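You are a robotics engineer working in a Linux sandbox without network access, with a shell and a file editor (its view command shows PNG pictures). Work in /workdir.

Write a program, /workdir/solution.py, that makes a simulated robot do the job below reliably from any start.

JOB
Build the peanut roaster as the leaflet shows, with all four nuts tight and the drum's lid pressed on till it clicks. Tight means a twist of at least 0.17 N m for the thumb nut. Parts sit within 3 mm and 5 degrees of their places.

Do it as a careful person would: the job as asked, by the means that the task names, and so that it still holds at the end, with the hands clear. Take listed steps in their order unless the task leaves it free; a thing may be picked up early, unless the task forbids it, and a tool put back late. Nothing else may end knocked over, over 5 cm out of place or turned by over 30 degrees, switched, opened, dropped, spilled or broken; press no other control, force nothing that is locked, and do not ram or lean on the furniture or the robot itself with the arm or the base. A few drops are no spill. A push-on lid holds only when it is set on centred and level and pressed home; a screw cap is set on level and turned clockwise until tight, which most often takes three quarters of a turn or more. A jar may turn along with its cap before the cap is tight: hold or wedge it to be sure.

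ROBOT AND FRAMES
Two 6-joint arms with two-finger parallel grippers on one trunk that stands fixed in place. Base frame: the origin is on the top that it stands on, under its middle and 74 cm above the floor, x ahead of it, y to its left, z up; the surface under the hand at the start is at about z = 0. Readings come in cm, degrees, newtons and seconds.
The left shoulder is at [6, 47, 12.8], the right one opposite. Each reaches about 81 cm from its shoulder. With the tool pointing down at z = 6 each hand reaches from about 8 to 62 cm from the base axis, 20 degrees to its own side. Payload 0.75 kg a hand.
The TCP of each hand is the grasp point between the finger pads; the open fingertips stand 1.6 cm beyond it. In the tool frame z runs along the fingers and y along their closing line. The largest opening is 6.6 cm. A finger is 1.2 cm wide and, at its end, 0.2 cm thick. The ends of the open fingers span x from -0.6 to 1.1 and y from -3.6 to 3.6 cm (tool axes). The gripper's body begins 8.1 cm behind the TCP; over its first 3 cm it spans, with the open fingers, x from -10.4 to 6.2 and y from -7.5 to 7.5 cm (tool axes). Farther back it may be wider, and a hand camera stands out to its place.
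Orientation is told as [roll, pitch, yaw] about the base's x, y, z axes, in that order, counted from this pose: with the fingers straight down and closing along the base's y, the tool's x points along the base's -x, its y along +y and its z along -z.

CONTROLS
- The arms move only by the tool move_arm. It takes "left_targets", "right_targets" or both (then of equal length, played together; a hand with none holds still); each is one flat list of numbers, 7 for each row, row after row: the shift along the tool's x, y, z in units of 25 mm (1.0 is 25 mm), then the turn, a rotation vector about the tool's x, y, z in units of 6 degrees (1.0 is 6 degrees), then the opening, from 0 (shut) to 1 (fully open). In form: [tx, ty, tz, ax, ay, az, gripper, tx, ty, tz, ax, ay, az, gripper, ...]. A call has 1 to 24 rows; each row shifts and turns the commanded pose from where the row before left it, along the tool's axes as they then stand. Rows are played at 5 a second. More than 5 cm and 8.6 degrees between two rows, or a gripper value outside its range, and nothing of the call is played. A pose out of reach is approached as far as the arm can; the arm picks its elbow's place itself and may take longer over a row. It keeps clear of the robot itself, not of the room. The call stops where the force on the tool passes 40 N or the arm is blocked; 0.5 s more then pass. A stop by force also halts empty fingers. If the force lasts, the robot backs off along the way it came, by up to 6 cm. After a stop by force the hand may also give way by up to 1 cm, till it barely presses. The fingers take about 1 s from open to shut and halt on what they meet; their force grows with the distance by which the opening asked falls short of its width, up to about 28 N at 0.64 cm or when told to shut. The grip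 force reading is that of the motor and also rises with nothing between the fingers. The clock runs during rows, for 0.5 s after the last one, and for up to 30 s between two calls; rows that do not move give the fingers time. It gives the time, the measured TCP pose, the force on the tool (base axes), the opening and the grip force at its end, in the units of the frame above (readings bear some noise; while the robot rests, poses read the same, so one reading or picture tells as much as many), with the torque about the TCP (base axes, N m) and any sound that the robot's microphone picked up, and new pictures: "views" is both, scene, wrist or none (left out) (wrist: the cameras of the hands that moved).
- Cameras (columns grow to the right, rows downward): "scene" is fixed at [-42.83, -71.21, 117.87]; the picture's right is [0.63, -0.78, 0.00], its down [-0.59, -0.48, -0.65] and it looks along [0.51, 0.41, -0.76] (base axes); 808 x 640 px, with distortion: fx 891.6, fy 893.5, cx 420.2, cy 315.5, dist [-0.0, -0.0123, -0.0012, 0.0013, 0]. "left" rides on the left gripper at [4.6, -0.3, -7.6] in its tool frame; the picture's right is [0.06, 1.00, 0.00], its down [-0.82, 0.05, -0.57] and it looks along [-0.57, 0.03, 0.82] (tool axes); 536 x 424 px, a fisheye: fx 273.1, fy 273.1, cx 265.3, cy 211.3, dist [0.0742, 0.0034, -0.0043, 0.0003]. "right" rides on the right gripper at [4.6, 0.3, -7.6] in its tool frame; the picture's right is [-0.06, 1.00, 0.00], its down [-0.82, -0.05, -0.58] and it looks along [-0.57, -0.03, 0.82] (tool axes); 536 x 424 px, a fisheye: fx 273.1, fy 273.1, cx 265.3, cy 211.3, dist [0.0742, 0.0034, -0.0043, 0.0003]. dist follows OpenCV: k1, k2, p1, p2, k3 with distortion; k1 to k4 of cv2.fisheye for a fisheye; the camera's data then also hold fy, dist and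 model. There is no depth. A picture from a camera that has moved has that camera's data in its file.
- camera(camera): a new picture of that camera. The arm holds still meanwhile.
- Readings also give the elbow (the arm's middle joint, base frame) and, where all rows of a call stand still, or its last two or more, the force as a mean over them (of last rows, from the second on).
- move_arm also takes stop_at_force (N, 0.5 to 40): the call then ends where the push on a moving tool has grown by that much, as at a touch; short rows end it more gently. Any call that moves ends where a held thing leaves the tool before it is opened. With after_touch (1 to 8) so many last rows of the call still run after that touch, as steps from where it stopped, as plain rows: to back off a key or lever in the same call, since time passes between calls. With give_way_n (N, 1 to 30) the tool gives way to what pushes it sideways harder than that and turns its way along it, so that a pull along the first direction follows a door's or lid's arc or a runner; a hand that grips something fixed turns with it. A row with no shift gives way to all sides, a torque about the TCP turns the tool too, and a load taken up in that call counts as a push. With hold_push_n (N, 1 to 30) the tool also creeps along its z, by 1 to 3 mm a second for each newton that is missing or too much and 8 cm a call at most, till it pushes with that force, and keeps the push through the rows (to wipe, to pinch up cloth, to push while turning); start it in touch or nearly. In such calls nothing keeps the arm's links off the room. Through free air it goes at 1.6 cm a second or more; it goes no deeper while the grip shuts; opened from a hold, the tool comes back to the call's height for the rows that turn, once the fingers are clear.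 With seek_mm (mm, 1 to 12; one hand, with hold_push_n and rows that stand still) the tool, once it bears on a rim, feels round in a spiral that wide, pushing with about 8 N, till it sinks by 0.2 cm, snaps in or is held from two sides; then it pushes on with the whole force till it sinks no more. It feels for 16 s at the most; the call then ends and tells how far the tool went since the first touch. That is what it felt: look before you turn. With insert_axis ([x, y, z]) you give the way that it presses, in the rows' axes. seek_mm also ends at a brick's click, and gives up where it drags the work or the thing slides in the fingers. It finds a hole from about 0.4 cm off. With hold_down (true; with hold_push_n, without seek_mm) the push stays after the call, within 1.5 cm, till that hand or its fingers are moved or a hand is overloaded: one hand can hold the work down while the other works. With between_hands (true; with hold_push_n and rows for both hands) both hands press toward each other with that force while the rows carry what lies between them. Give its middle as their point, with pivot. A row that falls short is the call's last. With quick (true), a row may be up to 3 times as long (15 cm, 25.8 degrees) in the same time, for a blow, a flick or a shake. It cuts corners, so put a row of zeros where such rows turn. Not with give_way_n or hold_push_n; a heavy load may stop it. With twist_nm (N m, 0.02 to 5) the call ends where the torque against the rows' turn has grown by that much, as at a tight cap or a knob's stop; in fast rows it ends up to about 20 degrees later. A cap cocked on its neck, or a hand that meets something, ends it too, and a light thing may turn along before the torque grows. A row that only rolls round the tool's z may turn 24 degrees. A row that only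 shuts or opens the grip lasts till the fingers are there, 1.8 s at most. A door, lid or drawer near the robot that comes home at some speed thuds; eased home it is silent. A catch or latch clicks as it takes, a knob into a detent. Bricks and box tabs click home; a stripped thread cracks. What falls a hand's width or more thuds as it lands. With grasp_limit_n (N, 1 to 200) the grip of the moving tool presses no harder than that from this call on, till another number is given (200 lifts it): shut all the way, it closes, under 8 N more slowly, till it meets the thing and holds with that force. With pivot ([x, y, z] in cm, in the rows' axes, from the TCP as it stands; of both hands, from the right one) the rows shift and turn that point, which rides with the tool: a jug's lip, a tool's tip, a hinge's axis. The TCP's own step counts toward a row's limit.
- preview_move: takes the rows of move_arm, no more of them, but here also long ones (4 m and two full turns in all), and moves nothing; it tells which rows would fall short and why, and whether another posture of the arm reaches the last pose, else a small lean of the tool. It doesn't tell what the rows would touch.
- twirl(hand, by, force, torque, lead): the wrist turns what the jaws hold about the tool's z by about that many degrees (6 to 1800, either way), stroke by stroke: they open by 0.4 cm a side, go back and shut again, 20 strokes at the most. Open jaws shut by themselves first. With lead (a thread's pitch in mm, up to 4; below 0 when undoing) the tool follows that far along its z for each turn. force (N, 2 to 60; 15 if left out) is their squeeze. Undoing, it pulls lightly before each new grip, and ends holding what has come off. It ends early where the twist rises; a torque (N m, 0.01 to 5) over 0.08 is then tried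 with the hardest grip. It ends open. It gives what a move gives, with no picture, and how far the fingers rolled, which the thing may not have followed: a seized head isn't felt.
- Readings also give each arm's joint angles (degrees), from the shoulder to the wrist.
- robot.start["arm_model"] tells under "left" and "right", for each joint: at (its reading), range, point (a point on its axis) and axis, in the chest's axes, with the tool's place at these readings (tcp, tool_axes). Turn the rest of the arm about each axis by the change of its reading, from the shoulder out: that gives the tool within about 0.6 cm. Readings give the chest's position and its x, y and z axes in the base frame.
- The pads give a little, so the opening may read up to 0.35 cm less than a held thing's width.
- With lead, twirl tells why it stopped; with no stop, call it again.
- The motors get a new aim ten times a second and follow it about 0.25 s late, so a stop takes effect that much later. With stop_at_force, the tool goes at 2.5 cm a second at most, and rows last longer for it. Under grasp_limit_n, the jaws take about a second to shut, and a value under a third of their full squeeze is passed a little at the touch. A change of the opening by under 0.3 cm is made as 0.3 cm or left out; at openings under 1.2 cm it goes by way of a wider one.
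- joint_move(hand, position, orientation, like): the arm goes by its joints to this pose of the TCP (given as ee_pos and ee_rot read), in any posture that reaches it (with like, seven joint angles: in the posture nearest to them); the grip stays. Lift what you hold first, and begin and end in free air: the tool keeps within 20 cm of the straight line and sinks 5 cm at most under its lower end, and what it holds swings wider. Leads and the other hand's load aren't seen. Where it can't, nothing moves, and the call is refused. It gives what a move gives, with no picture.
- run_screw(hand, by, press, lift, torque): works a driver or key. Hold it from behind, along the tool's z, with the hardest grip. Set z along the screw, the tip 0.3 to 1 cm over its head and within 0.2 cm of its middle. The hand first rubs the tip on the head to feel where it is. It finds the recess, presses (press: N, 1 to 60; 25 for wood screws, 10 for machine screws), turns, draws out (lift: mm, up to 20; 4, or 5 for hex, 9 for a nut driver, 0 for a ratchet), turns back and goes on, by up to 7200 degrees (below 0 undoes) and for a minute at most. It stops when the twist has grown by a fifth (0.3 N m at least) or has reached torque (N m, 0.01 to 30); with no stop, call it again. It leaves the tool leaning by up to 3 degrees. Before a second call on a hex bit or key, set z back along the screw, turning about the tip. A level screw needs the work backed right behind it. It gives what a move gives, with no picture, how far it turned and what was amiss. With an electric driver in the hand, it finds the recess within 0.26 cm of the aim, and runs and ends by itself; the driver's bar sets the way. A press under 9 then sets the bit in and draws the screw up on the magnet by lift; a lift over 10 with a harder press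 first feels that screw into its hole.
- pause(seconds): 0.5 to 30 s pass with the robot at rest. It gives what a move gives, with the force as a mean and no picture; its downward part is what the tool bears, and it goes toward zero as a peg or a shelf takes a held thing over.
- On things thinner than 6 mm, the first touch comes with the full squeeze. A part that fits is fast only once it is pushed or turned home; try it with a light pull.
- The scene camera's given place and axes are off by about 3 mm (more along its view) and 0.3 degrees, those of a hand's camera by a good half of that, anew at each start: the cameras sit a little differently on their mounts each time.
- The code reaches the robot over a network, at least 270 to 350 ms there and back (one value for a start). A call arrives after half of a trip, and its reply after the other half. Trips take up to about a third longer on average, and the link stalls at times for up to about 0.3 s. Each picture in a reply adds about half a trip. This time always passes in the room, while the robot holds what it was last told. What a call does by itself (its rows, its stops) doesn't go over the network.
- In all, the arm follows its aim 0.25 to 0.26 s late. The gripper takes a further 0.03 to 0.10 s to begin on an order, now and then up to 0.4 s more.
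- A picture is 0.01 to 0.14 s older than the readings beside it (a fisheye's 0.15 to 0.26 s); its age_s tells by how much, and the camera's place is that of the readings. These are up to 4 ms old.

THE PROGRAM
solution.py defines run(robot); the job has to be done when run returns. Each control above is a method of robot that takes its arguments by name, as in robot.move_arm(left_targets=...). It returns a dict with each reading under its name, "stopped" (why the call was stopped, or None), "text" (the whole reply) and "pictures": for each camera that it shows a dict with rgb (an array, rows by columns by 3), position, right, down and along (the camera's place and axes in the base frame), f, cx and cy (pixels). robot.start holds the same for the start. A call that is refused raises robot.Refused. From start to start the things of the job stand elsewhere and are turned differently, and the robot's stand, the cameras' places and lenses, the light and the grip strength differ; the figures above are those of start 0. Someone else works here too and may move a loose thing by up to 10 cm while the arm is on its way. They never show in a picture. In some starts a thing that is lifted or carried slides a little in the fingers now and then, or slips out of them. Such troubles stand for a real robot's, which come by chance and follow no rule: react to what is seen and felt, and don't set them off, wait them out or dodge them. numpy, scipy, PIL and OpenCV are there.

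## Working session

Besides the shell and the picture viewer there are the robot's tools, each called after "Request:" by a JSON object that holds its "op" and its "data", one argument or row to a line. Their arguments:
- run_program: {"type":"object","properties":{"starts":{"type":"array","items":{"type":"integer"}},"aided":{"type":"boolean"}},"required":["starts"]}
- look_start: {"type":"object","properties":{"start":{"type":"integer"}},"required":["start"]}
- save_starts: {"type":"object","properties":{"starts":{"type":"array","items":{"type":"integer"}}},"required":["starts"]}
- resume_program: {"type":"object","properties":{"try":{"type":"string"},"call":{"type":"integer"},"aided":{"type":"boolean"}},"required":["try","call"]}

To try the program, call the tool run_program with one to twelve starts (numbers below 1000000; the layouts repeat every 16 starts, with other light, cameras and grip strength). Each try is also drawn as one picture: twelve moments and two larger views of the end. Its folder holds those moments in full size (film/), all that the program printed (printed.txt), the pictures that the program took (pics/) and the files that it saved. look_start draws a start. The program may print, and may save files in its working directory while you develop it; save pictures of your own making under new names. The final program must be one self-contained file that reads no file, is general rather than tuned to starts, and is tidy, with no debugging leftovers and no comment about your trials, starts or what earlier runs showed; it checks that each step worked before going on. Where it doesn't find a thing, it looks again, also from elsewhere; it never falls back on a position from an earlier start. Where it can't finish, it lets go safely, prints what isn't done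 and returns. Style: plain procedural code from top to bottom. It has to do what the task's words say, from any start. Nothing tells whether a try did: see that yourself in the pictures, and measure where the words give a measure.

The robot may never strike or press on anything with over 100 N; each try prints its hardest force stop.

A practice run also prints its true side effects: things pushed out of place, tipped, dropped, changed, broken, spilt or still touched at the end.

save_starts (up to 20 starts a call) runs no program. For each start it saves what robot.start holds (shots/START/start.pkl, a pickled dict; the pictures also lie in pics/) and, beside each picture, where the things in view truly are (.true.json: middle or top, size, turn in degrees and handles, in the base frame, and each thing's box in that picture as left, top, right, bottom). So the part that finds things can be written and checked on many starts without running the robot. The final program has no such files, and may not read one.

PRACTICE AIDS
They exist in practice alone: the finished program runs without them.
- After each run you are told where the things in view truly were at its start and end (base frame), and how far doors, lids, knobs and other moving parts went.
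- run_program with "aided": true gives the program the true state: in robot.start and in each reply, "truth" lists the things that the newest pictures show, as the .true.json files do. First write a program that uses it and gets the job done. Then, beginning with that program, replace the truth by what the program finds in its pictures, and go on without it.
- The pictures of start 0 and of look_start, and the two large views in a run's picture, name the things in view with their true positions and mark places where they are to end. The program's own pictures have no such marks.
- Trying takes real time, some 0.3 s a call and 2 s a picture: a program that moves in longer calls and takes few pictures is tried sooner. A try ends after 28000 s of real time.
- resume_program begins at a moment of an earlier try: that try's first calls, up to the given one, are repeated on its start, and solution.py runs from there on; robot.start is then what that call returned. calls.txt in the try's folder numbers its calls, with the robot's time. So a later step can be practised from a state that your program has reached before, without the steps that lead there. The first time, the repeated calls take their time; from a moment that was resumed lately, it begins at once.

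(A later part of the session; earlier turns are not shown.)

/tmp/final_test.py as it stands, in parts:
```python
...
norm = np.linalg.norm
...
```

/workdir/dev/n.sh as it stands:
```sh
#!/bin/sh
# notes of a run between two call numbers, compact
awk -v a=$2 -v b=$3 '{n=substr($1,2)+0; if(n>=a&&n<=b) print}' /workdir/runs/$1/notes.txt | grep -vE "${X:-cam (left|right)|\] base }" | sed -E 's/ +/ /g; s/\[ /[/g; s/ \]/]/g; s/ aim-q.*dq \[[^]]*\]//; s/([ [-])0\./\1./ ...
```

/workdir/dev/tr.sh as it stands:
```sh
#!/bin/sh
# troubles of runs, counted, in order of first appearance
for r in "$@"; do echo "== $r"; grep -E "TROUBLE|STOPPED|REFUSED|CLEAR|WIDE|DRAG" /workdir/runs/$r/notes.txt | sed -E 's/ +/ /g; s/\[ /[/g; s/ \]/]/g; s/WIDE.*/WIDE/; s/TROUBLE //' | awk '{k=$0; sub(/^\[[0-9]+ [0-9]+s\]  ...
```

Request:
{"op": "run_program", "data": {
  "starts": [48,49,52,53,55,57,59,60,61,62],
  "aided": true
}}

```text
start 48: the program ran to its end; ended at 2148 s after 1184 calls; force stops 0; side effects: none; picture: runs/028_start48/film.png
truly, at the start (base frame, cm): roaster base middle [31.5, -2.0, 4.1], turned -90.0 degrees; ash pan middle [32.7, 45.4, 1.7], turned 82.0 degrees; grate bar middle [35.3, -18.5, 1.0], turned -14.0 degrees; grate bar middle [26.4, -44.2, 2.0], turned 29.0 degrees; grate bar middle [23.8, -18.3, 1.0], turned -152.0 degrees; grate bar middle [20.4, -35.0, 1.0], turned -90.0 degrees; long side panel middle [42.0, -22.4, 3.6], turned 0.0 degrees; short end panel middle [43.0, -30.0, 3.6], turned 0.0 degrees; red bridge middle [28.5, -55.0, 3.0], turned 62.0 degrees; brass bearing middle [30.6, 13.9, 2.4], turned -4.0 degrees; long side panel middle [42.0, -26.2, 3.6], turned 0.0 degrees; short end panel middle [43.0, -33.8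, 3.6], turned 0.0 degrees; red bridge middle [43.2, -40.5, 4.0], turned 106.0 degrees; brass bearing middle [35.2, 17.0, 2.4], turned -90.0 degrees; roasting drum middle [46.5, 26.9, 7.6], turned -90.0 degrees; thumb nut middle [25.9, 16.9, 1.8], turned 33.0 degrees
truly, at the end (base frame, cm): roaster base middle [31.5, -1.9, 4.1], turned -90.0 degrees; ash pan middle [31.6, -2.0, 2.0], turned -90.0 degrees; grate bar middle [31.7, -6.8, 3.0], turned 180.0 degrees; grate bar middle [31.5, 2.8, 3.0], turned -180.0 degrees; grate bar middle [31.7, -3.6, 3.0], turned -180.0 degrees; grate bar middle [31.5, -0.4, 3.0], turned 0.0 degrees; long side panel middle [37.3, -1.9, 3.6], turned 90.0 degrees; short end panel middle [31.5, 6.9, 3.6], turned -180.0 degrees; red bridge middle [31.6, -10.7, 9.2], turned 91.0 degrees; brass bearing middle [31.7, -10.7, 11.4], turned 90.0 degrees; long side panel middle [25.7, -2.0, 3.6], turned 90.0 degrees; short end panel middle [31.6, -10.8, 3.6], turned 0.0 degrees; red bridge middle [31.6, 7.0, 9.2], turned -90.0 degrees; brass bearing middle [31.6, 7.0, 11.4], turned -90.0 degrees; roasting drum middle [31.6, -4.8, 11.1], turned -90.0 degrees; thumb nut middle [25.7, -10.7, 7.7], turned 127.0 degrees
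1e37630f8d bas0.00 lea0.82 rac0.61 cra0.70 lon0.72 lon0.67 sho0.69 sho0.71 dru0.66 pan0.87 bri0.89 bri0.85 lid0.73 bea0.75 bea0.75 nut0.85 nut0.82 nut0.85 nut0.77 bar0.89 bar0.86 bar0.84 bar0.74
real 6090 cpu 413

start 49: the program ran to its end; ended at 2015 s after 1114 calls; force stops 0; side effects: none; picture: runs/028_start49/film.png
truly, at the start (base frame, cm): roaster base middle [30.6, 3.0, 4.1], turned -89.0 degrees; ash pan middle [36.0, 47.9, 1.9], turned -93.0 degrees; grate bar middle [23.7, -39.4, 2.0], turned -20.0 degrees; grate bar middle [27.4, -14.4, 1.7], turned 61.0 degrees; grate bar middle [15.3, -14.7, 1.0], turned -50.0 degrees; grate bar middle [19.9, -30.8, 1.2], turned -41.0 degrees; long side panel middle [42.0, -17.4, 3.6], turned 0.0 degrees; short end panel middle [43.0, -25.0, 3.6], turned 0.0 degrees; red bridge middle [33.8, -48.8, 3.0], turned 66.0 degrees; brass bearing middle [15.8, 25.4, 1.4], turned 145.0 degrees; long side panel middle [42.0, -21.2, 3.6], turned 0.0 degrees; short end panel middle [43.0, -28.8, 3.6], turned 0.0 degrees; red bridge middle [46.0, -34.3, 4.0], turned -96.0 degrees; brass bearing middle [35.2, 22.0, 2.4], turned -90.0 degrees; roasting drum middle [46.5, 31.9, 7.6], turned -90.0 degrees; thumb nut middle [19.4, 45.2, 0.8], turned -114.0 degrees
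truly, at the end (base frame, cm): roaster base middle [30.7, 3.0, 4.1], turned -89.0 degrees; ash pan middle [30.7, 3.1, 2.0], turned 91.0 degrees; grate bar middle [30.7, 4.7, 3.0], turned -179.0 degrees; grate bar middle [30.8, -1.7, 3.0], turned 1.0 degrees; grate bar middle [30.8, 1.5, 3.0], turned -179.0 degrees; grate bar middle [30.6, 7.8, 3.0], turned 1.0 degrees; long side panel middle [36.4, 3.1, 3.6], turned 91.0 degrees; short end panel middle [30.5, 11.8, 3.6], turned 1.0 degrees; red bridge middle [30.8, -5.8, 9.2], turned 91.0 degrees; brass bearing middle [30.6, 11.9, 11.4], turned -90.0 degrees; long side panel middle [24.9, 3.0, 3.6], turned 91.0 degrees; short end panel middle [30.9, -5.7, 3.6], turned 1.0 degrees; red bridge middle [30.6, 11.9, 9.2], turned 91.0 degrees; brass bearing middle [30.7, -5.8, 11.4], turned -90.0 degrees; roasting drum middle [30.6, -0.3, 11.1], turned -90.0 degrees; thumb nut middle [24.7, 11.7, 7.7], turned -171.0 degrees
d5d36131d3 bas0.00 lea0.83 rac0.67 cra0.68 lon0.70 lon0.62 sho0.67 sho0.70 dru0.69 pan0.88 bri0.91 bri0.91 lid0.78 bea0.81 bea0.71 nut0.85 nut0.86 nut0.87 nut0.85 bar0.98 bar0.99 bar0.94 bar0.96
real 5680 cpu 316

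start 52: the program ran to its end; ended at 2282 s after 1251 calls; force stops 0; side effects: none; picture: runs/028_start52/film.png
truly, at the start (base frame, cm): roaster base middle [32.2, 0.3, 4.1], turned -87.0 degrees; ash pan middle [35.2, 38.8, 2.0], turned -90.0 degrees; grate bar middle [26.5, -40.2, 2.0], turned 35.0 degrees; grate bar middle [19.0, -23.6, 1.6], turned -137.0 degrees; grate bar middle [47.9, -47.2, 1.0], turned 164.0 degrees; grate bar middle [18.2, -13.5, 1.0], turned 6.0 degrees; long side panel middle [42.0, -17.5, 3.6], turned 0.0 degrees; short end panel middle [43.0, -25.1, 3.6], turned 0.0 degrees; red bridge middle [39.7, -33.7, 4.0], turned -85.0 degrees; brass bearing middle [18.9, 37.4, 1.4], turned 88.0 degrees; long side panel middle [42.0, -21.3, 3.6], turned 0.0 degrees; short end panel middle [43.0, -28.9, 3.6], turned 0.0 degrees; red bridge middle [48.5, -38.1, 4.0], turned -94.0 degrees; brass bearing middle [35.2, 22.0, 2.4], turned -90.0 degrees; roasting drum middle [46.5, 31.9, 7.6], turned -90.0 degrees; thumb nut middle [34.1, 50.5, 0.8], turned -9.0 degrees
truly, at the end (base frame, cm): roaster base middle [32.2, 0.3, 4.1], turned -87.0 degrees; ash pan middle [32.3, 0.3, 2.0], turned -87.0 degrees; grate bar middle [32.3, 2.0, 3.0], turned -177.0 degrees; grate bar middle [32.4, -1.2, 3.0], turned 3.0 degrees; grate bar middle [32.1, 5.2, 3.0], turned 3.0 degrees; grate bar middle [32.6, -4.4, 3.0], turned 3.0 degrees; long side panel middle [38.1, 0.7, 3.6], turned 93.0 degrees; short end panel middle [31.8, 9.1, 3.6], turned -177.0 degrees; red bridge middle [31.8, 9.2, 9.2], turned -87.0 degrees; brass bearing middle [31.8, 9.3, 11.4], turned -87.0 degrees; long side panel middle [26.4, 0.1, 3.6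], turned 93.0 degrees; short end panel middle [32.8, -8.4, 3.6], turned 4.0 degrees; red bridge middle [32.7, -8.4, 9.2], turned -87.0 degrees; brass bearing middle [32.7, -8.4, 11.4], turned 93.0 degrees; roasting drum middle [32.4, -2.5, 11.1], turned -87.0 degrees; thumb nut middle [37.5, 9.5, 7.7], turned -62.0 degrees
e30820bd79 bas0.00 lea0.80 rac0.63 cra0.69 lon0.76 lon0.62 sho0.64 sho0.69 dru0.72 pan0.94 bri0.87 bri0.85 lid0.79 bea0.88 bea0.85 nut0.94 nut0.97 nut0.90 nut0.92 bar0.95 bar0.88 bar0.94 bar0.93
real 6079 cpu 315

start 53: the program ran to its end; ended at 1900 s after 1095 calls; force stops 0; side effects: none; picture: runs/028_start53/film.png
truly, at the start (base frame, cm): roaster base middle [31.5, 4.3, 4.1], turned -88.0 degrees; ash pan middle [35.2, 40.0, 2.0], turned -92.0 degrees; grate bar middle [21.6, -36.1, 2.1], turned -113.0 degrees; grate bar middle [16.3, -25.0, 1.0], turned 94.0 degrees; grate bar middle [26.4, -12.3, 1.0], turned 144.0 degrees; grate bar middle [49.4, -44.9, 1.0], turned 17.0 degrees; long side panel middle [41.0, -17.9, 3.6], turned 2.0 degrees; short end panel middle [42.2, -25.4, 3.6], turned 2.0 degrees; red bridge middle [42.0, -34.7, 4.0], turned -88.0 degrees; brass bearing middle [23.8, 52.3, 1.4], turned 72.0 degrees; long side panel middle [41.1, -21.7, 3.6], turned 2.0 degrees; short end panel middle [42.3, -29.2, 3.6], turned 2.0 degrees; red bridge middle [32.4, -38.2, 4.0], turned -177.0 degrees; brass bearing middle [34.6, 23.2, 2.4], turned -92.0 degrees; roasting drum middle [46.2, 32.6, 7.6], turned -92.0 degrees; thumb nut middle [29.0, 27.1, 1.8], turned -158.0 degrees
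truly, at the end (base frame, cm): roaster base middle [31.5, 4.3, 4.1], turned -88.0 degrees; ash pan middle [31.5, 4.4, 2.0], turned 91.0 degrees; grate bar middle [31.6, 6.0, 3.0], turned 1.0 degrees; grate bar middle [31.6, 2.8, 3.0], turned -179.0 degrees; grate bar middle [31.7, -0.4, 3.0], turned 1.0 degrees; grate bar middle [31.5, 9.2, 3.0], turned 1.0 degrees; long side panel middle [37.3, 4.6, 3.6], turned 92.0 degrees; short end panel middle [31.2, 13.1, 3.6], turned 2.0 degrees; red bridge middle [31.3, 13.2, 9.2], turned 92.0 degrees; brass bearing middle [31.3, 13.2, 11.4], turned 92.0 degrees; long side panel middle [25.7, 4.2, 3.6], turned 92.0 degrees; short end panel middle [31.8, -4.5, 3.6], turned 2.0 degrees; red bridge middle [31.7, -4.5, 9.2], turned 91.0 degrees; brass bearing middle [31.7, -4.5, 11.4], turned -89.0 degrees; roasting drum middle [31.6, 1.0, 11.1], turned -89.0 degrees; thumb nut middle [37.0, 13.3, 7.7], turned -153.0 degrees
e64fb85c26 bas0.00 lea0.81 rac0.65 cra0.69 lon0.79 lon0.65 sho0.70 sho0.74 dru0.74 pan0.94 bri0.92 bri0.92 lid0.80 bea0.81 bea0.87 nut0.98 nut0.95 nut0.96 nut0.86 bar1.05 bar0.90 bar0.94 bar0.92
real 5341 cpu 265

start 55: the program ran to its end; ended at 2394 s after 1290 calls; force stops 0; side effects: none; picture: runs/028_start55/film.png
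truly, at the start (base frame, cm): roaster base middle [35.1, 1.0, 4.1], turned -93.0 degrees; ash pan middle [35.2, 38.8, 2.0], turned -90.0 degrees; grate bar middle [17.1, -21.8, 0.4], turned 98.0 degrees; grate bar middle [22.4, -37.1, 2.0], turned 30.0 degrees; grate bar middle [19.0, -11.8, 1.0], turned -165.0 degrees; grate bar middle [23.9, -29.5, 2.0], turned -12.0 degrees; long side panel middle [41.4, -20.7, 3.6], turned -12.0 degrees; short end panel middle [40.8, -28.4, 3.6], turned -12.0 degrees; red bridge middle [45.3, -38.3, 4.0], turned -110.0 degrees; brass bearing middle [18.8, 37.9, 1.4], turned 145.0 degrees; long side panel middle [40.6, -24.4, 3.6], turned -12.0 degrees; short end panel middle [40.0, -32.1, 3.6], turned -12.0 degrees; red bridge middle [40.2, -45.4, 4.0], turned 103.0 degrees; brass bearing middle [35.2, 22.0, 2.4], turned -90.0 degrees; roasting drum middle [51.7, 40.6, 5.2], turned 114.0 degrees; thumb nut middle [25.8, 21.2, 1.8], turned 150.0 degrees
truly, at the end (base frame, cm): roaster base middle [35.2, 1.0, 4.1], turned -93.0 degrees; ash pan middle [35.2, 1.1, 2.0], turned 87.0 degrees; grate bar middle [35.5, 5.9, 3.0], turned -3.0 degrees; grate bar middle [35.4, 2.7, 3.0], turned 177.0 degrees; grate bar middle [35.0, -3.7, 3.0], turned 177.0 degrees; grate bar middle [35.1, -0.5, 3.0], turned 177.0 degrees; long side panel middle [41.0, 0.8, 3.6], turned 87.0 degrees; short end panel middle [35.7, 9.8, 3.6], turned 177.0 degrees; red bridge middle [35.7, 9.8, 9.2], turned 87.0 degrees; brass bearing middle [35.7, 9.9, 11.4], turned 87.0 degrees; long side panel middle [29.4, 1.3, 3.6], turned 87.0 degrees; short end panel middle [34.8, -7.7, 3.6], turned -3.0 degrees; red bridge middle [34.8, -7.7, 9.2], turned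 87.0 degrees; brass bearing middle [34.7, -7.8, 11.4], turned -93.0 degrees; roasting drum middle [35.1, -2.1, 11.1], turned -93.0 degrees; thumb nut middle [40.5, -8.1, 7.7], turned 50.0 degrees
48d4087144 bas0.00 lea0.81 rac0.58 cra0.78 lon0.65 lon0.58 sho0.64 sho0.64 dru0.72 pan0.92 bri0.83 bri0.78 lid0.68 bea0.81 bea0.79 nut0.89 nut0.96 nut0.81 nut0.95 bar0.89 bar0.87 bar0.89 bar0.85
real 6622 cpu 371

start 57: the program ran to its end; ended at 2209 s after 1177 calls; force stops 0; side effects: none; picture: runs/028_start57/film.png
truly, at the start (base frame, cm): roaster base middle [30.2, 0.3, 4.1], turned -95.0 degrees; ash pan middle [33.1, 43.2, 2.0], turned 78.0 degrees; grate bar middle [17.8, -0.3, 1.0], turned 75.0 degrees; grate bar middle [42.1, 6.5, 1.0], turned -75.0 degrees; grate bar middle [18.5, -22.0, 1.6], turned -148.0 degrees; grate bar middle [23.0, -41.2, 2.0], turned -165.0 degrees; long side panel middle [42.1, -22.6, 3.6], turned -9.0 degrees; short end panel middle [41.9, -30.2, 3.6], turned -9.0 degrees; red bridge middle [39.9, -39.3, 4.0], turned -99.0 degrees; brass bearing middle [38.7, 17.7, 2.4], turned -146.0 degrees; long side panel middle [41.5, -26.3, 3.6], turned -9.0 degrees; short end panel middle [41.3, -34.0, 3.6], turned -9.0 degrees; red bridge middle [36.9, -45.4, 4.0], turned 99.0 degrees; brass bearing middle [35.3, 21.9, 2.4], turned -89.0 degrees; roasting drum middle [55.8, 42.9, 4.2], turned 117.0 degrees; thumb nut middle [19.5, 46.0, 1.0], turned 4.0 degrees
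truly, at the end (base frame, cm): roaster base middle [30.4, 0.7, 4.1], turned -95.0 degrees; ash pan middle [30.4, 0.6, 2.0], turned -95.0 degrees; grate bar middle [30.0, -4.1, 3.0], turned -5.0 degrees; grate bar middle [30.4, -1.0, 3.0], turned 175.0 degrees; grate bar middle [30.5, 2.2, 3.0], turned -5.0 degrees; grate bar middle [30.8, 5.4, 3.0], turned -5.0 degrees; long side panel middle [36.2, 0.2, 3.6], turned 85.0 degrees; short end panel middle [31.2, 9.5, 3.6], turned -5.0 degrees; red bridge middle [31.3, 9.5, 9.2], turned -95.0 degrees; brass bearing middle [29.7, -8.1, 11.4], turned -95.0 degrees; long side panel middle [24.7, 1.2, 3.6], turned 85.0 degrees; short end panel middle [29.7, -8.1, 3.6], turned -5.0 degrees; red bridge middle [29.7, -8.1, 9.2], turned 85.0 degrees; brass bearing middle [31.3, 9.6, 11.4], turned -95.0 degrees; roasting drum middle [30.2, -2.4, 11.1], turned -95.0 degrees; thumb nut middle [25.4, 10.0, 7.7], turned 123.0 degrees
b704d73635 bas0.00 lea0.72 rac0.66 cra0.74 lon0.84 lon0.81 sho0.82 sho0.80 dru0.71 pan0.89 bri0.93 bri0.96 lid0.79 bea0.77 bea0.77 nut0.87 nut0.84 nut0.86 nut0.81 bar0.93 bar1.01 bar0.97 bar0.91
real 6281 cpu 342

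start 59: the program ran to its end; ended at 2461 s after 1290 calls; force stops 0; side effects: none; picture: runs/028_start59/film.png
truly, at the start (base frame, cm): roaster base middle [32.7, -1.0, 4.1], turned -92.0 degrees; ash pan middle [34.7, 45.3, 1.8], turned 54.0 degrees; grate bar middle [43.5, -6.3, 1.0], turned -88.0 degrees; grate bar middle [16.1, -24.9, 1.0], turned 143.0 degrees; grate bar middle [52.6, -38.7, 1.7], turned -152.0 degrees; grate bar middle [22.6, -40.8, 2.0], turned 110.0 degrees; long side panel middle [42.0, -22.5, 3.6], turned 0.0 degrees; short end panel middle [43.0, -30.1, 3.6], turned 0.0 degrees; red bridge middle [33.0, -39.3, 4.0], turned -78.0 degrees; brass bearing middle [45.5, 5.2, 1.4], turned 142.0 degrees; long side panel middle [42.0, -26.3, 3.6], turned 0.0 degrees; short end panel middle [43.0, -33.9, 3.6], turned 0.0 degrees; red bridge middle [36.2, -47.5, 4.0], turned 56.0 degrees; brass bearing middle [35.4, 17.9, 2.4], turned -89.0 degrees; roasting drum middle [58.2, 39.2, 4.2], turned 87.0 degrees; thumb nut middle [19.5, 37.0, 1.1], turned 59.0 degrees
truly, at the end (base frame, cm): roaster base middle [32.7, -1.0, 4.1], turned -92.0 degrees; ash pan middle [32.8, -0.9, 2.0], turned -92.0 degrees; grate bar middle [32.7, -5.7, 3.0], turned 178.0 degrees; grate bar middle [32.8, -2.5, 3.0], turned -2.0 degrees; grate bar middle [33.0, 3.9, 3.0], turned 178.0 degrees; grate bar middle [32.8, 0.7, 3.0], turned -2.0 degrees; long side panel middle [38.5, -1.2, 3.6], turned 88.0 degrees; short end panel middle [33.1, 7.8, 3.6], turned -2.0 degrees; red bridge middle [33.1, 7.9, 9.2], turned -92.0 degrees; brass bearing middle [33.1, 8.0, 11.4], turned 88.0 degrees; long side panel middle [27.0, -0.7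, 3.6], turned 88.0 degrees; short end panel middle [32.4, -9.8, 3.6], turned -2.0 degrees; red bridge middle [32.4, -9.8, 9.2], turned -92.0 degrees; brass bearing middle [32.4, -9.7, 11.4], turned -92.0 degrees; roasting drum middle [32.7, -3.9, 11.1], turned -92.0 degrees; thumb nut middle [27.2, 8.0, 7.7], turned -161.0 degrees
69e227ca41 bas0.00 lea0.88 rac0.65 cra0.80 lon0.82 lon0.68 sho0.76 sho0.73 dru0.75 pan0.92 bri0.93 bri0.85 lid0.87 bea0.84 bea0.77 nut0.94 nut0.91 nut0.80 nut0.90 bar0.91 bar0.90 bar0.86 bar0.89
real 6690 cpu 375

start 60: the program ran to its end; ended at 2056 s after 1219 calls; force stops 1, the hardest at 42 N; side effects: none; picture: runs/028_start60/film.png
truly, at the start (base frame, cm): roaster base middle [34.4, -0.5, 4.1], turned -93.0 degrees; ash pan middle [35.2, 38.8, 2.0], turned -90.0 degrees; grate bar middle [17.0, -28.9, 1.5], turned -43.0 degrees; grate bar middle [17.6, -9.9, 1.0], turned -141.0 degrees; grate bar middle [52.2, -35.0, 1.0], turned 112.0 degrees; grate bar middle [27.7, -40.4, 2.0], turned 31.0 degrees; long side panel middle [40.9, -17.2, 3.6], turned -1.0 degrees; short end panel middle [41.9, -24.9, 3.6], turned -1.0 degrees; red bridge middle [41.2, -34.1, 4.0], turned -91.0 degrees; brass bearing middle [24.7, 35.3, 2.4], turned -82.0 degrees; long side panel middle [40.9, -21.0, 3.6], turned -1.0 degrees; short end panel middle [41.8, -28.6, 3.6], turned -1.0 degrees; red bridge middle [47.7, -44.8, 3.0], turned -89.0 degrees; brass bearing middle [35.2, 22.0, 2.4], turned -90.0 degrees; roasting drum middle [46.5, 31.9, 7.6], turned -90.0 degrees; thumb nut middle [22.5, 53.7, 0.8], turned 135.0 degrees
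truly, at the end (base frame, cm): roaster base middle [34.5, -0.5, 4.1], turned -93.0 degrees; ash pan middle [34.4, -0.5, 2.0], turned -93.0 degrees; grate bar middle [34.3, -2.1, 3.0], turned 177.0 degrees; grate bar middle [34.1, -5.3, 3.0], turned 177.0 degrees; grate bar middle [34.5, 1.1, 3.0], turned -3.0 degrees; grate bar middle [34.6, 4.3, 3.0], turned 177.0 degrees; long side panel middle [40.3, -0.7, 3.6], turned 87.0 degrees; short end panel middle [35.0, 8.3, 3.6], turned 177.0 degrees; red bridge middle [34.9, 8.3, 9.2], turned -93.0 degrees; brass bearing middle [34.8, 8.4, 11.4], turned -93.0 degrees; long side panel middle [28.7, -0.1, 3.6], turned 87.0 degrees; short end panel middle [34.1, -9.2, 3.6], turned -3.0 degrees; red bridge middle [33.9, -9.3, 9.2], turned -93.0 degrees; brass bearing middle [33.9, -9.3, 11.4], turned -93.0 degrees; roasting drum middle [34.2, -3.3, 11.1], turned -93.0 degrees; thumb nut middle [29.1, 8.6, 7.7], turned 95.0 degrees
57be6593de bas0.00 lea0.82 rac0.69 cra0.68 lon0.78 lon0.71 sho0.70 sho0.76 dru0.67 pan0.90 bri0.94 bri0.95 lid0.83 bea0.84 bea0.89 nut0.89 nut0.84 nut0.86 nut0.89 bar0.97 bar0.96 bar0.97 bar0.91
real 6010 cpu 308

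start 61: the program ran to its end; ended at 2437 s after 1404 calls; force stops 0; side effects: none; picture: runs/028_start61/film.png
truly, at the start (base frame, cm): roaster base middle [33.3, -0.1, 4.1], turned -91.0 degrees; ash pan middle [26.4, 53.6, 1.0], turned -165.0 degrees; grate bar middle [35.8, -34.5, 2.0], turned 151.0 degrees; grate bar middle [16.9, -15.9, 1.0], turned 120.0 degrees; grate bar middle [31.0, -44.4, 1.7], turned 101.0 degrees; grate bar middle [19.8, -4.4, 1.0], turned -109.0 degrees; long side panel middle [42.0, -17.5, 3.6], turned 0.0 degrees; short end panel middle [43.0, -25.1, 3.6], turned 0.0 degrees; red bridge middle [49.1, -47.8, 3.0], turned 77.0 degrees; brass bearing middle [21.7, 37.9, 2.4], turned -20.0 degrees; long side panel middle [42.0, -21.3, 3.6], turned 0.0 degrees; short end panel middle [43.0, -28.9, 3.6], turned 0.0 degrees; red bridge middle [49.0, -35.9, 4.0], turned -95.0 degrees; brass bearing middle [35.2, 22.0, 2.4], turned -90.0 degrees; roasting drum middle [46.5, 31.9, 7.6], turned -90.0 degrees; thumb nut middle [15.4, 31.7, 0.8], turned 62.0 degrees
truly, at the end (base frame, cm): roaster base middle [33.2, -0.4, 4.1], turned -89.0 degrees; ash pan middle [33.2, -0.3, 2.0], turned 91.0 degrees; grate bar middle [33.3, 1.3, 3.0], turned -179.0 degrees; grate bar middle [33.2, -1.9, 3.0], turned 1.0 degrees; grate bar middle [33.3, 4.5, 3.0], turned -179.0 degrees; grate bar middle [33.3, -5.1, 3.0], turned -179.0 degrees; long side panel middle [38.9, -0.3, 3.6], turned 91.0 degrees; short end panel middle [33.1, 8.5, 3.6], turned -179.0 degrees; red bridge middle [33.2, -9.2, 9.2], turned 91.0 degrees; brass bearing middle [33.1, 8.5, 11.4], turned -90.0 degrees; long side panel middle [27.4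, -0.4, 3.6], turned 91.0 degrees; short end panel middle [33.2, -9.2, 3.6], turned -180.0 degrees; red bridge middle [33.2, 8.5, 9.2], turned -90.0 degrees; brass bearing middle [33.2, -9.3, 11.4], turned 91.0 degrees; roasting drum middle [33.2, -3.5, 11.1], turned -90.0 degrees; thumb nut middle [27.3, 8.4, 7.7], turned 161.0 degrees
c35f168974 bas0.00 lea0.81 rac0.61 cra0.74 lon0.70 lon0.57 sho0.62 sho0.62 dru0.69 pan0.98 bri0.81 bri0.86 lid0.82 bea0.87 bea0.80 nut0.88 nut0.85 nut0.95 nut1.00 bar0.80 bar0.84 bar0.80 bar0.83
real 6922 cpu 369

start 62: the program ran to its end; ended at 2040 s after 1187 calls; force stops 0; side effects: none; picture: runs/028_start62/film.png
truly, at the start (base frame, cm): roaster base middle [33.7, 1.5, 4.1], turned -98.0 degrees; ash pan middle [34.1, 37.5, 2.0], turned -93.0 degrees; grate bar middle [45.7, -34.4, 2.0], turned 163.0 degrees; grate bar middle [26.7, -22.1, 2.0], turned 0.0 degrees; grate bar middle [27.0, -37.5, 2.0], turned 9.0 degrees; grate bar middle [21.5, -13.6, 1.0], turned -14.0 degrees; long side panel middle [42.0, -17.4, 3.6], turned 0.0 degrees; short end panel middle [43.0, -25.0, 3.6], turned 0.0 degrees; red bridge middle [42.5, -53.5, 3.0], turned -105.0 degrees; brass bearing middle [49.1, 3.5, 1.4], turned -85.0 degrees; long side panel middle [42.0, -21.2, 3.6], turned 0.0 degrees; short end panel middle [43.0, -28.8, 3.6], turned 0.0 degrees; red bridge middle [56.9, -32.8, 3.0], turned -177.0 degrees; brass bearing middle [33.1, 20.8, 2.4], turned -93.0 degrees; roasting drum middle [44.9, 30.0, 7.6], turned -93.0 degrees; thumb nut middle [20.7, 47.9, 0.8], turned -48.0 degrees
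truly, at the end (base frame, cm): roaster base middle [33.6, 1.5, 4.1], turned -98.0 degrees; ash pan middle [33.7, 1.4, 2.0], turned -98.0 degrees; grate bar middle [34.0, 3.0, 3.0], turned -8.0 degrees; grate bar middle [33.6, -0.1, 3.0], turned -8.0 degrees; grate bar middle [34.5, 6.2, 3.0], turned 172.0 degrees; grate bar middle [33.0, -3.3, 3.0], turned -8.0 degrees; long side panel middle [39.4, 0.7, 3.6], turned 82.0 degrees; short end panel middle [34.9, 10.2, 3.6], turned 172.0 degrees; red bridge middle [32.5, -7.1, 9.2], turned -98.0 degrees; brass bearing middle [34.8, 10.3, 11.4], turned -98.0 degrees; long side panel middle [27.9, 2.3, 3.6], turned 82.0 degrees; short end panel middle [32.5, -7.2, 3.6], turned -8.0 degrees; red bridge middle [34.9, 10.3, 9.2], turned -98.0 degrees; brass bearing middle [32.5, -7.1, 11.4], turned -98.0 degrees; roasting drum middle [33.3, -1.5, 11.1], turned -98.0 degrees; thumb nut middle [29.1, 11.0, 7.7], turned 101.0 degrees
f4bc408b1b bas0.00 lea0.83 rac0.72 cra0.70 lon0.85 lon0.66 sho0.73 sho0.85 dru0.68 pan0.87 bri0.97 bri0.98 lid0.82 bea0.80 bea0.81 nut0.88 nut0.85 nut0.88 nut0.86 bar0.94 bar1.00 bar1.00 bar0.95
real 5752 cpu 331
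```

```bash
cd /workdir; dev/tr.sh runs/028_* 2>&1 | cut -c1-200 | head -70; for d in runs/028_*; do echo $d $(grep " LID " $d/notes.txt | tail -1 | cut -c1-140) $(grep -c "snap" $d/notes.txt); done
```

```text
== runs/028_start48
grep: /workdir/runs/runs/028_start48/notes.txt: No such file or directory
== runs/028_start49
grep: /workdir/runs/runs/028_start49/notes.txt: No such file or directory
== runs/028_start52
grep: /workdir/runs/runs/028_start52/notes.txt: No such file or directory
== runs/028_start53
grep: /workdir/runs/runs/028_start53/notes.txt: No such file or directory
== runs/028_start55
grep: /workdir/runs/runs/028_start55/notes.txt: No such file or directory
== runs/028_start57
grep: /workdir/runs/runs/028_start57/notes.txt: No such file or directory
== runs/028_start59
grep: /workdir/runs/runs/028_start59/notes.txt: No such file or directory
== runs/028_start60
grep: /workdir/runs/runs/028_start60/notes.txt: No such file or directory
== runs/028_start61
grep: /workdir/runs/runs/028_start61/notes.txt: No such file or directory
== runs/028_start62
grep: /workdir/runs/runs/028_start62/notes.txt: No such file or directory
runs/028_start48 [1181 2136s] LID 0.43 [-0.02 -0.05 -0.04 -1.83 -0.66 0.13] 1.14 0.57 [1] 1
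runs/028_start49 [1111 1999s] LID 0.46 [ 0.07 -0. -0. 0.51 -1.38 0.07] 1.05 1.00 [1] 1
runs/028_start52 [1248 2270s] LID 0.52 [ 0.03 0.03 -0.03 -0.65 -0.21 -0.01] -2.03 -1.67 [2] 1
runs/028_start53 [1092 1888s] LID 0.52 [ 0.05 0.03 -0. 0.03 -0.44 -0.08] -0.30 0.04 [0] 1
runs/028_start55 [1287 2381s] LID 0.49 [ 0.01 -0.03 0.01 -1.3 0.4 0.03] -0.94 -1.24 [1] 1
runs/028_start57 [1174 2196s] LID 0.47 [ 0.01 -0.01 -0. -0.84 0.73 -0.05] -2.04 -2.13 [2] 1
runs/028_start59 [1287 2449s] LID 0.47 [ 0.06 0.01 -0.05 -0.91 -0.29 0.04] -1.67 -1.58 [2] 1
runs/028_start60 [1216 2042s] LID 0.52 [ 0.08 -0.07 0.03 1.17 -0.41 -0.04] -3.61 -4.40 [4] 1
runs/028_start61 [1401 2426s] LID 0.46 [-0.02 0.02 -0.02 -1.65 -0.3 -0.07] -2.09 -1.92 [2] 1
runs/028_start62 [1184 2029s] LID 0.43 [ 0.03 -0.02 -0.01 0.62 0.04 0.13] 1.40 1.17 [2] 1
```

View /workdir/runs/028_start61/film.png

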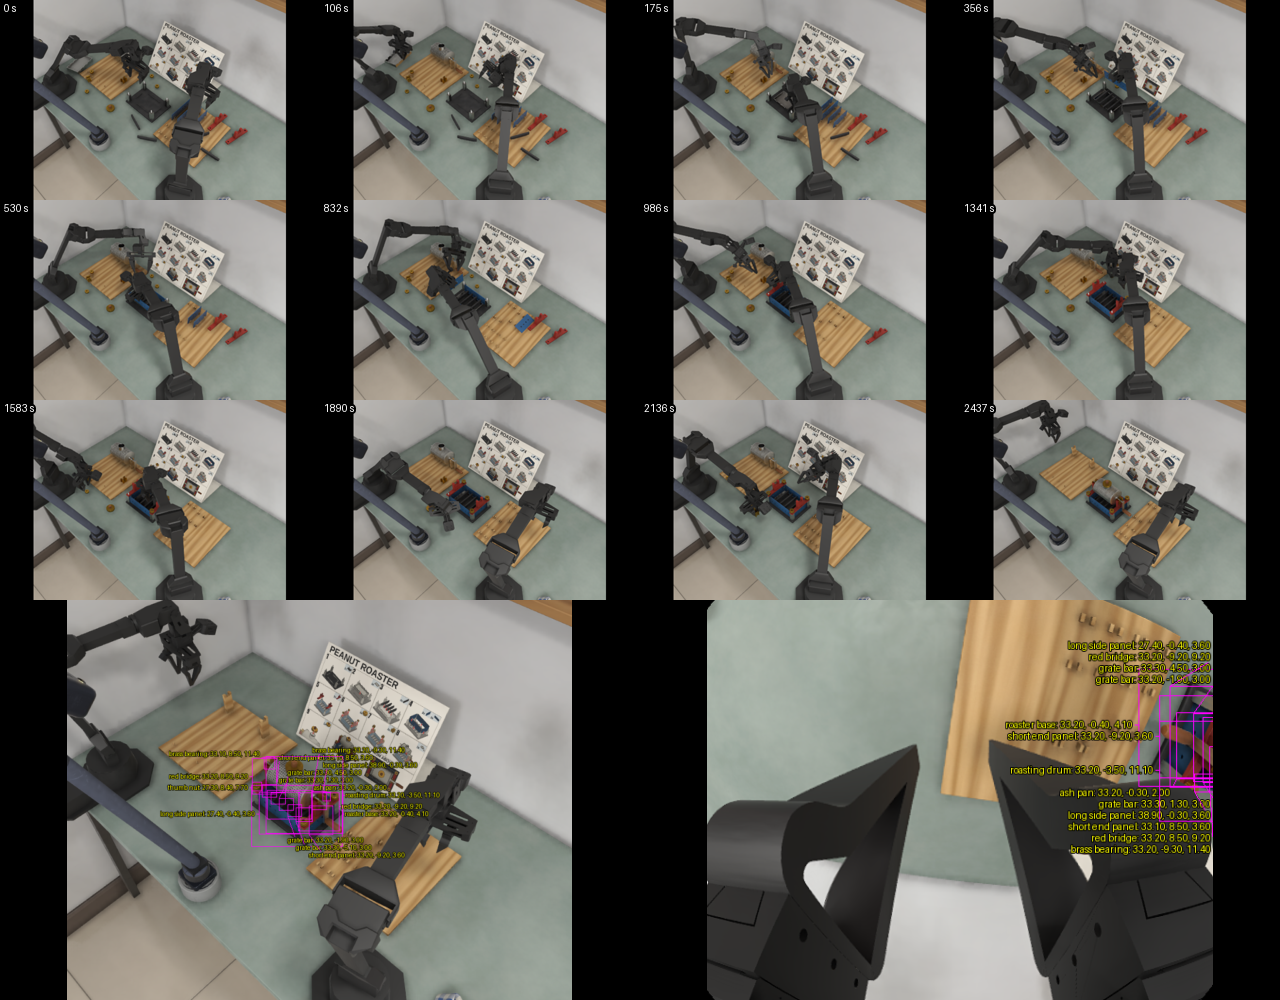

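```bash
cd /workdir && dev/tr.sh $(cd runs; ls -d 028_*) 2>&1 | cut -c1-160; python dev/elb.py 028 | cut -c1-200 | head -20
```

```text
== 028_start48
1x the bar did not go in @ 144
1x STOPPED move_arm stopped in row 4 (right hand): the held thing left the tool; the commande @ 171
2x the bar slipped out @ 171 186
1x STOPPED move_arm stopped in row 5 (right hand): the held thing left the tool; the commande @ 186
1x STOPPED move_arm stopped in row 11 (left hand): the held thing left the tool; the commande @ 566
1x the nut slipped out @ 566
1x STOPPED move_arm stopped in row 6 (left hand): the held thing left the tool; the commanded @ 1011
1x the bearing slipped out @ 1011
== 028_start49
== 028_start52
6x the nut was not where it had been seen @ 711 724 738 752 959 973
1x STOPPED move_arm stopped in row 1 (left hand): the held thing left the tool; the commanded @ 1100
1x the left hand was stopped at a nut @ 1104
== 028_start53
1x the pan was not where it had been seen @ 41
== 028_start55
1x the nut was not where it had been seen @ 403
1x STOPPED move_arm stopped in row 8 (left hand): the held thing left the tool; the commanded @ 421
2x the nut slipped out @ 421 605
1x STOPPED move_arm stopped in row 5 (right hand): the held thing left the tool; the commande @ 605
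1x the drum has slid in the fingers @ 1227
1x the lid was not where it had been seen @ 1250
== 028_start57
1x the long did not go in @ 242
1x the nut was not where it had been seen @ 750
== 028_start59
1x STOPPED move_arm stopped in row 1 (right hand): the held thing left the tool; the commande @ 223
1x the long slipped out @ 223
1x STOPPED move_arm stopped in row 5 (right hand): the held thing left the tool; the commande @ 384
1x the bridge slipped out @ 384
1x STOPPED move_arm stopped in row 24 (left hand): the held thing left the tool; the commande @ 1098
1x the bearing slipped out @ 1098
1x the bearing was not where it had been seen @ 1109
1x the drum has slid in the fingers @ 1230
== 028_start60
1x STOPPED move_arm stopped in row 6 (left hand): the force on the tool passed its limit at 4 @ 43
1x the pan was not where it had been seen @ 45
1x the nut is not yet tight @ 566
1x STOPPED move_arm stopped in row 7 (right hand): the held thing left the tool; the commande @ 576
1x the right hand was stopped at a nut @ 580
1x the nut did not go in @ 945
== 028_start61
1x the long does not sit right @ 220
1x the long did not go in @ 298
1x the short slipped out @ 353
2x the short did not go in @ 391 412
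1x the bridge did not go in @ 544
1x STOPPED move_arm stopped in row 4 (left hand): the held thing left the tool; the commanded @ 903
2x the nut slipped out @ 903 925
1x STOPPED move_arm stopped in row 5 (left hand): the held thing left the tool; the commanded @ 925
1x the bearing did not go in @ 1286
== 028_start62
1x the nut was not where it had been seen @ 902
pan 0-30: 0/0 | 30-36: 0/0 | 36-42: 0/0 | 42-50: 0/0 | 50-60: 0/0 | 60-200: 10/0
bar 0-30: 0/0 | 30-36: 0/0 | 36-42: 1/0 | 42-50: 5/0 | 50-60: 5/0 | 60-200: 29/1
long 0-30: 0/0 | 30-36: 0/0 | 36-42: 0/0 | 42-50: 1/0 | 50-60: 3/0 | 60-200: 16/2
short 0-30: 0/1 | 30-36: 2/1 | 36-42: 0/0 | 42-50: 1/0 | 50-60: 0/0 | 60-200: 17/0
bridge 0-30: 0/0 | 30-36: 0/0 | 36-42: 0/0 | 42-50: 3/0 | 50-60: 6/1 | 60-200: 11/0
nut 0-30: 0/0 | 30-36: 0/0 | 36-42: 1/0 | 42-50: 1/0 | 50-60: 3/0 | 60-200: 35/1
bearing 0-30: 0/0 | 30-36: 0/0 | 36-42: 3/0 | 42-50: 2/0 | 50-60: 1/0 | 60-200: 14/1
drum 0-30: 0/0 | 30-36: 0/0 | 36-42: 0/0 | 42-50: 0/0 | 50-60: 5/0 | 60-200: 5/0
lid 0-30: 0/0 | 30-36: 0/0 | 36-42: 0/0 | 42-50: 0/0 | 50-60: 2/0 | 60-200: 8/0
long {5: '48'}
short {0: '46', 13: '32! 16! 34 32L'}
```

```bash
cd /workdir; grep -n "drum" src/b_models.py src/h_plan.py | cut -c1-220
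```

```text
src/b_models.py:5:# The drum's origin is on its axis, with the crank toward +x and the neck up.
src/b_models.py:63:def drum_shape():
src/b_models.py:87:          "nut": nut_shape(), "lid": lid_shape(), "drum": drum_shape(),
src/h_plan.py:116:ENTRY = {"pan": 0.3, "bar": 0.6, "long": 5.2, "short": 5.2, "bridge": 2.0, "nut": 0.6, "bearing": 2.25, "drum": 1.6, "lid": 0.75}
src/h_plan.py:159:        "drum": [grasp for way in around for grasp in pinches([(0, 0, 5.15)], way, 4.06, (0.7, 0.3), abs(way[1]), range(-90, 91, 10))]}
src/h_plan.py:411:    planners = [plan_stopover] if kind in STOPOVERS else [] if kind == "drum" else [plan_handover]
src/h_plan.py:497:            + [("bearing", shift(x, 0, 9.97) @ spin(z=90)) for x in ends] + [("drum", shift(z=11.3)), ("lid", shift(z=16.45))])
src/h_plan.py:501:    """The poses in which a part of this kind may be set into the seat; the drum may be rolled upright afterwards."""
src/h_plan.py:502:    if kind == "drum":
```

```bash
cd /workdir && cat > dev/endoff.py <<'EOF'
import sys,glob,pickle,numpy as np
np.set_printoptions(suppress=True,precision=2,linewidth=200)
for d in sorted(x for p in sys.argv[1:] for x in glob.glob('/workdir/runs/'+p+'*')):
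    try: L=pickle.load(open(d+'/log.pkl','rb'))
    except Exception: continue
    out=[];last=None
    for i,(n,k,r) in enumerate(L['calls']):
        T=r.get('truth') or []
        b=[t for t in T if 'base' in t['name']];dr=[t for t in T if 'drum' in t['name']];be=[t for t in T if 'bearing' in t['name']]
        if b and dr and len(be)==2 and dr[0]['centre'][2]<11.6 and np.linalg.norm(np.subtract(dr[0]['centre'],b[0]['centre'])[:2])<5:
            a=np.radians(b[0]['yaw']);u=np.array([np.cos(a),np.sin(a),0])
            v=round(float(u@(np.subtract(dr[0]['centre'],b[0]['centre'])))-3.1,2),round(float(u@(np.subtract(dr[0]['centre'],np.mean([t['centre'] for t in be],axis=0))))-3.1,2)
            if v!=last: out.append('%d:%s/%s'%(i+1,*v))
            last=v
    print(d[-11:],' '.join(out))
print(dr or T[-2:])
EOF
python dev/endoff.py 028 025; sed -n 40,80p src/b_models.py
```

```text
025_start16 1066:-0.2/-0.15 1097:-0.3/-0.25
025_start17 1577:-0.09/-0.04 1578:0.11/0.16 1579:0.11/0.15
025_start19 1323:-0.2/-0.1 1324:0.1/0.1 1326:0.1/0.15 1356:0.1/0.1 1359:0.0/0.0 1360:0.0/0.05 1361:0.0/0.1 1363:-0.1/0.0 1381:-0.2/-0.1 1383:-0.1/-0.0 1385:-0.2/-0.1
025_start22 1072:-0.3/-0.2 1094:-0.3/-0.25 1095:-0.2/-0.15 1096:-0.0/0.05 1097:0.1/0.15 1098:-0.1/-0.05 1100:-0.1/0.0 1103:-0.2/-0.1 1104:-0.3/-0.2 1107:-0.2/-0.1 1110:-0.3/-0.2
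025_start26 1124:-0.2/-0.25 1125:0.1/0.05 1147:0.2/0.15 1149:0.3/0.25 1151:0.2/0.15 1153:0.0/-0.05 1154:-0.2/-0.25 1158:-0.1/-0.15
025_start28 
025_start29 1399:0.0/0.0 1402:-0.1/-0.1 1421:0.0/0.0 1422:-0.1/-0.1 1424:0.1/0.1 1428:0.0/0.0 1429:-0.2/-0.2 1430:-0.2/-0.15 1432:-0.1/-0.1
025_start30 1201:-0.17/-0.12 1241:-0.27/-0.21 1252:-0.17/-0.11 1255:-0.27/-0.21 1263:-0.17/-0.11 1300:0.03/0.09 1302:-0.17/-0.11 1303:-0.07/-0.01 1304:0.03/0.09 1305:0.03/0.08 1306:-0.17/-0.11 1309:-0.07/-0.01 1311:-0.09/-0.02 1312:-0.07/-0.01
028_start48 1139:-0.2/-0.15 1167:-0.3/-0.25 1171:-0.2/-0.15
028_start49 1076:0.1/0.15 1101:0.1/0.1 1102:0.2/0.25
028_start52 1211:-0.09/0.0 1235:-0.19/-0.1 1239:-0.29/-0.15
028_start53 1054:0.0/0.05 1075:0.1/0.15 1083:0.2/0.25 1085:0.1/0.15 1086:0.2/0.25
028_start55 1236:0.11/0.16 1273:0.11/0.11 1275:0.11/0.16 1279:0.0/0.1 1281:0.0/0.05
028_start57 1127:-0.12/-0.06 1130:-0.09/-0.03 1131:-0.1/-0.04 1142:0.2/0.26 1143:0.2/0.27 1161:0.11/0.17 1164:0.01/0.07 1165:-0.0/0.06 1166:0.01/0.06
028_start59 1239:-0.21/-0.1 1242:-0.2/-0.1 1252:-0.3/-0.15 1254:-0.2/-0.05 1255:-0.2/-0.04 1273:-0.3/-0.14 1275:-0.3/-0.15 1276:-0.3/-0.2 1277:-0.3/-0.19 1278:-0.3/-0.2 1279:-0.2/-0.05
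028_start60 1157:-0.09/-0.15 1184:-0.09/-0.1 1186:-0.19/-0.15
028_start61 1356:-0.3/-0.3 1384:0.1/0.1 1385:0.2/0.2 1386:0.1/0.1 1387:-0.0/0.0 1388:-0.1/-0.1 1389:-0.1/-0.05 1391:0.1/0.1 1394:-0.0/0.0
028_start62 1146:-0.19/-0.07 1168:-0.09/0.03 1175:-0.09/0.02
[{'name': 'roasting drum', 'centre': [33.3, -1.5, 11.1], 'size': [27.4, 8.6, 12.4], 'yaw': -98.0, 'tilt': 2, 'foot_top_z': [4.8, 17.4]}]
    rims = [(circle(0.355, z, 2, (x, 0), 16), UP * way) for x in (-POST_Y, POST_Y) for z, way in ((0, -1), (0.75, 1))]
    solids = [box(-6.8, 6.8, -1, 1, 0, 0.75), box(-2.07, 2.07, -0.68, 0.68, 0.75, 3.77)] + mirrored([prong], [0])
    return make_shape(solids, rims, 0.2)


def bearing_shape():
    def prong(width, lo, hi):
        return extrude([(0.555, 0), (width, 0), (width, 2.8), (0.905, 2.8), (0.555, 1.97)], lo, hi, 1)

    prongs = mirrored([prong(1.1, -0.78, 0.78)] + mirrored([prong(1.6, 0.78, 1.1)], [1]), [0])
    return make_shape([box(-0.555, 0.555, -1.1, 1.1, 0, 0.78)] + prongs, spacing=0.12)


def nut_shape():
    rims = [(circle(0.35, 1.5, sides=20), UP), (circle(0.35, 0, sides=20), -UP)]
    return make_shape([lathe([(1.14, 0.45), (1.14, 1.5)], sides=48), lathe([(0.7, 0), (0.7, 0.45)])], rims, 0.12)


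def lid_shape():
    knob = lathe([(0.7, 1.07), (0.7, 2.4), (0.55, 2.6)], sides=24)
    return make_shape([lathe([(2.31, 0), (2.31, 1.07)], sides=64), knob], spacing=0.15)


def drum_shape():
    ends = mirrored([lathe([(4.3, 6.13), (4.3, 6.47)], 0, sides=48), lathe([(0.91, 6.47), (0.91, 7.38)], 0, sides=24)], [0])
    handle = lathe([(0.83, 11.6), (0.83, 16.2), (0.58, 16.63), (0.23, 16.8)], 0, (0, -5.41), 24)
    solids = [lathe([(4.21, -6.13), (4.21, 6.13)], 0, sides=48), lathe([(0.4, -10.6), (0.4, 11.05)], 0, sides=24),
              lathe([(2.03, 3), (2.03, 5.9)], sides=48), box(11.05, 11.6, -0.77, 0.77, -6.3, 0.67), handle]
    return make_shape(solids + ends, [(circle(1.81, 5.9, sides=48), UP)])


def cradle_board_shape():
    pegs = [lathe([(0.28, 1), (0.28, 1.9)], centre=(-11.1, 12.15 - 5.62 * i), sides=8) for i in range(4)]
    forks = [box(x0, x1, y - 0.5, y + 0.5, 1, top) for y in (-5.5, 11.45)
             for x0, x1, top in ((9.0, 9.9, 8.6), (9.9, 11.1, 7.4), (11.1, 12.0, 8.6))]
    return make_shape([box(-15, 15, -15, 15, 0, 1)] + pegs + forks, spacing=0.4)


def rack_board_shape():
    jaws = [(x, 11.2 - 3.8 * i, 0.45, 1.6) for x in (-12.1, -6.5) for i in range(4)]
    jaws += [(x + end * {"long": 6.1, "short": 3.3}[kind], y, 0.2, 2.2) for kind, x, y in RACK_SLOTS for end in (-1, 1)]
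```

```bash
cd /workdir && W=170 dev/n.sh 028_start52 700 760 | head -50
```

```text
[700 1288s] firm -25 [. .34] 2.29 
[704 1291s] NUT HEIGHT 6.92 .56
[705 1294s] CHECKPOINT ('done', 'nut')
[705 1294s] PICK nut left [34.35 50.57 -.02] .50 final w 2.40
[707 1300s] look nut merit .84 .54 moved [.06 -. -.02 .29 .18 -.02]
[710 1304s] look nut merit .13 .00 moved [.01 -.01 . .01 .01 .]
[711 1307s] TROUBLE the nut was not where it had been seen
[718 1316s] FOUND nut .87 [39.97 53.92 -.08] tilt 2.80 true [.3 .1 -.1] tilt 0
[718 1316s] PICK nut left [19.43 46.84 -.] 3.61 final w 2.40
[720 1320s] look nut merit .82 .53 moved [.07 -.01 .04 .03 -.75 -.02]
[723 1324s] look nut merit .82 .52 moved [-.01 .01 .03 .14 -.48 -.08]
[723 1324s] reach nut [.04 -.1 -1. .26 .11 .14] [1.1 -.7 1.8]
[724 1327s] TROUBLE the nut was not where it had been seen
[732 1337s] FOUND nut .85 [19.51 46.9 -.03] tilt 2.24 
[732 1337s] PICK nut left [19.51 46.9 -.03] 7.93 final w 2.40
[734 1345s] look nut merit .84 .54 moved [.04 -.01 -. -.14 -.87 -.01]
[737 1349s] look nut merit .86 .55 moved [.04 -.03 .01 -.03 .18 -.]
[737 1349s] reach nut [.13 .1 -1.95 -.06 -.1 -.1] [-.7 .9 3.]
[738 1352s] TROUBLE the nut was not where it had been seen
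[746 1363s] FOUND nut .81 [19.56 46.96 -.11] tilt 2.26 
[746 1363s] PICK nut left [19.56 46.96 -.11] 11.50 final w 2.40
[748 1368s] look nut merit .82 .52 moved [.05 -.04 .04 .23 -.7 -.03]
[751 1371s] look nut merit .83 .52 moved [-.03 .02 .04 .08 -.31 .]
[751 1371s] reach nut [-.04 .11 -1.95 .1 .77 .07] [.7 -.8 2.7]
[752 1374s] TROUBLE the nut was not where it had been seen
```

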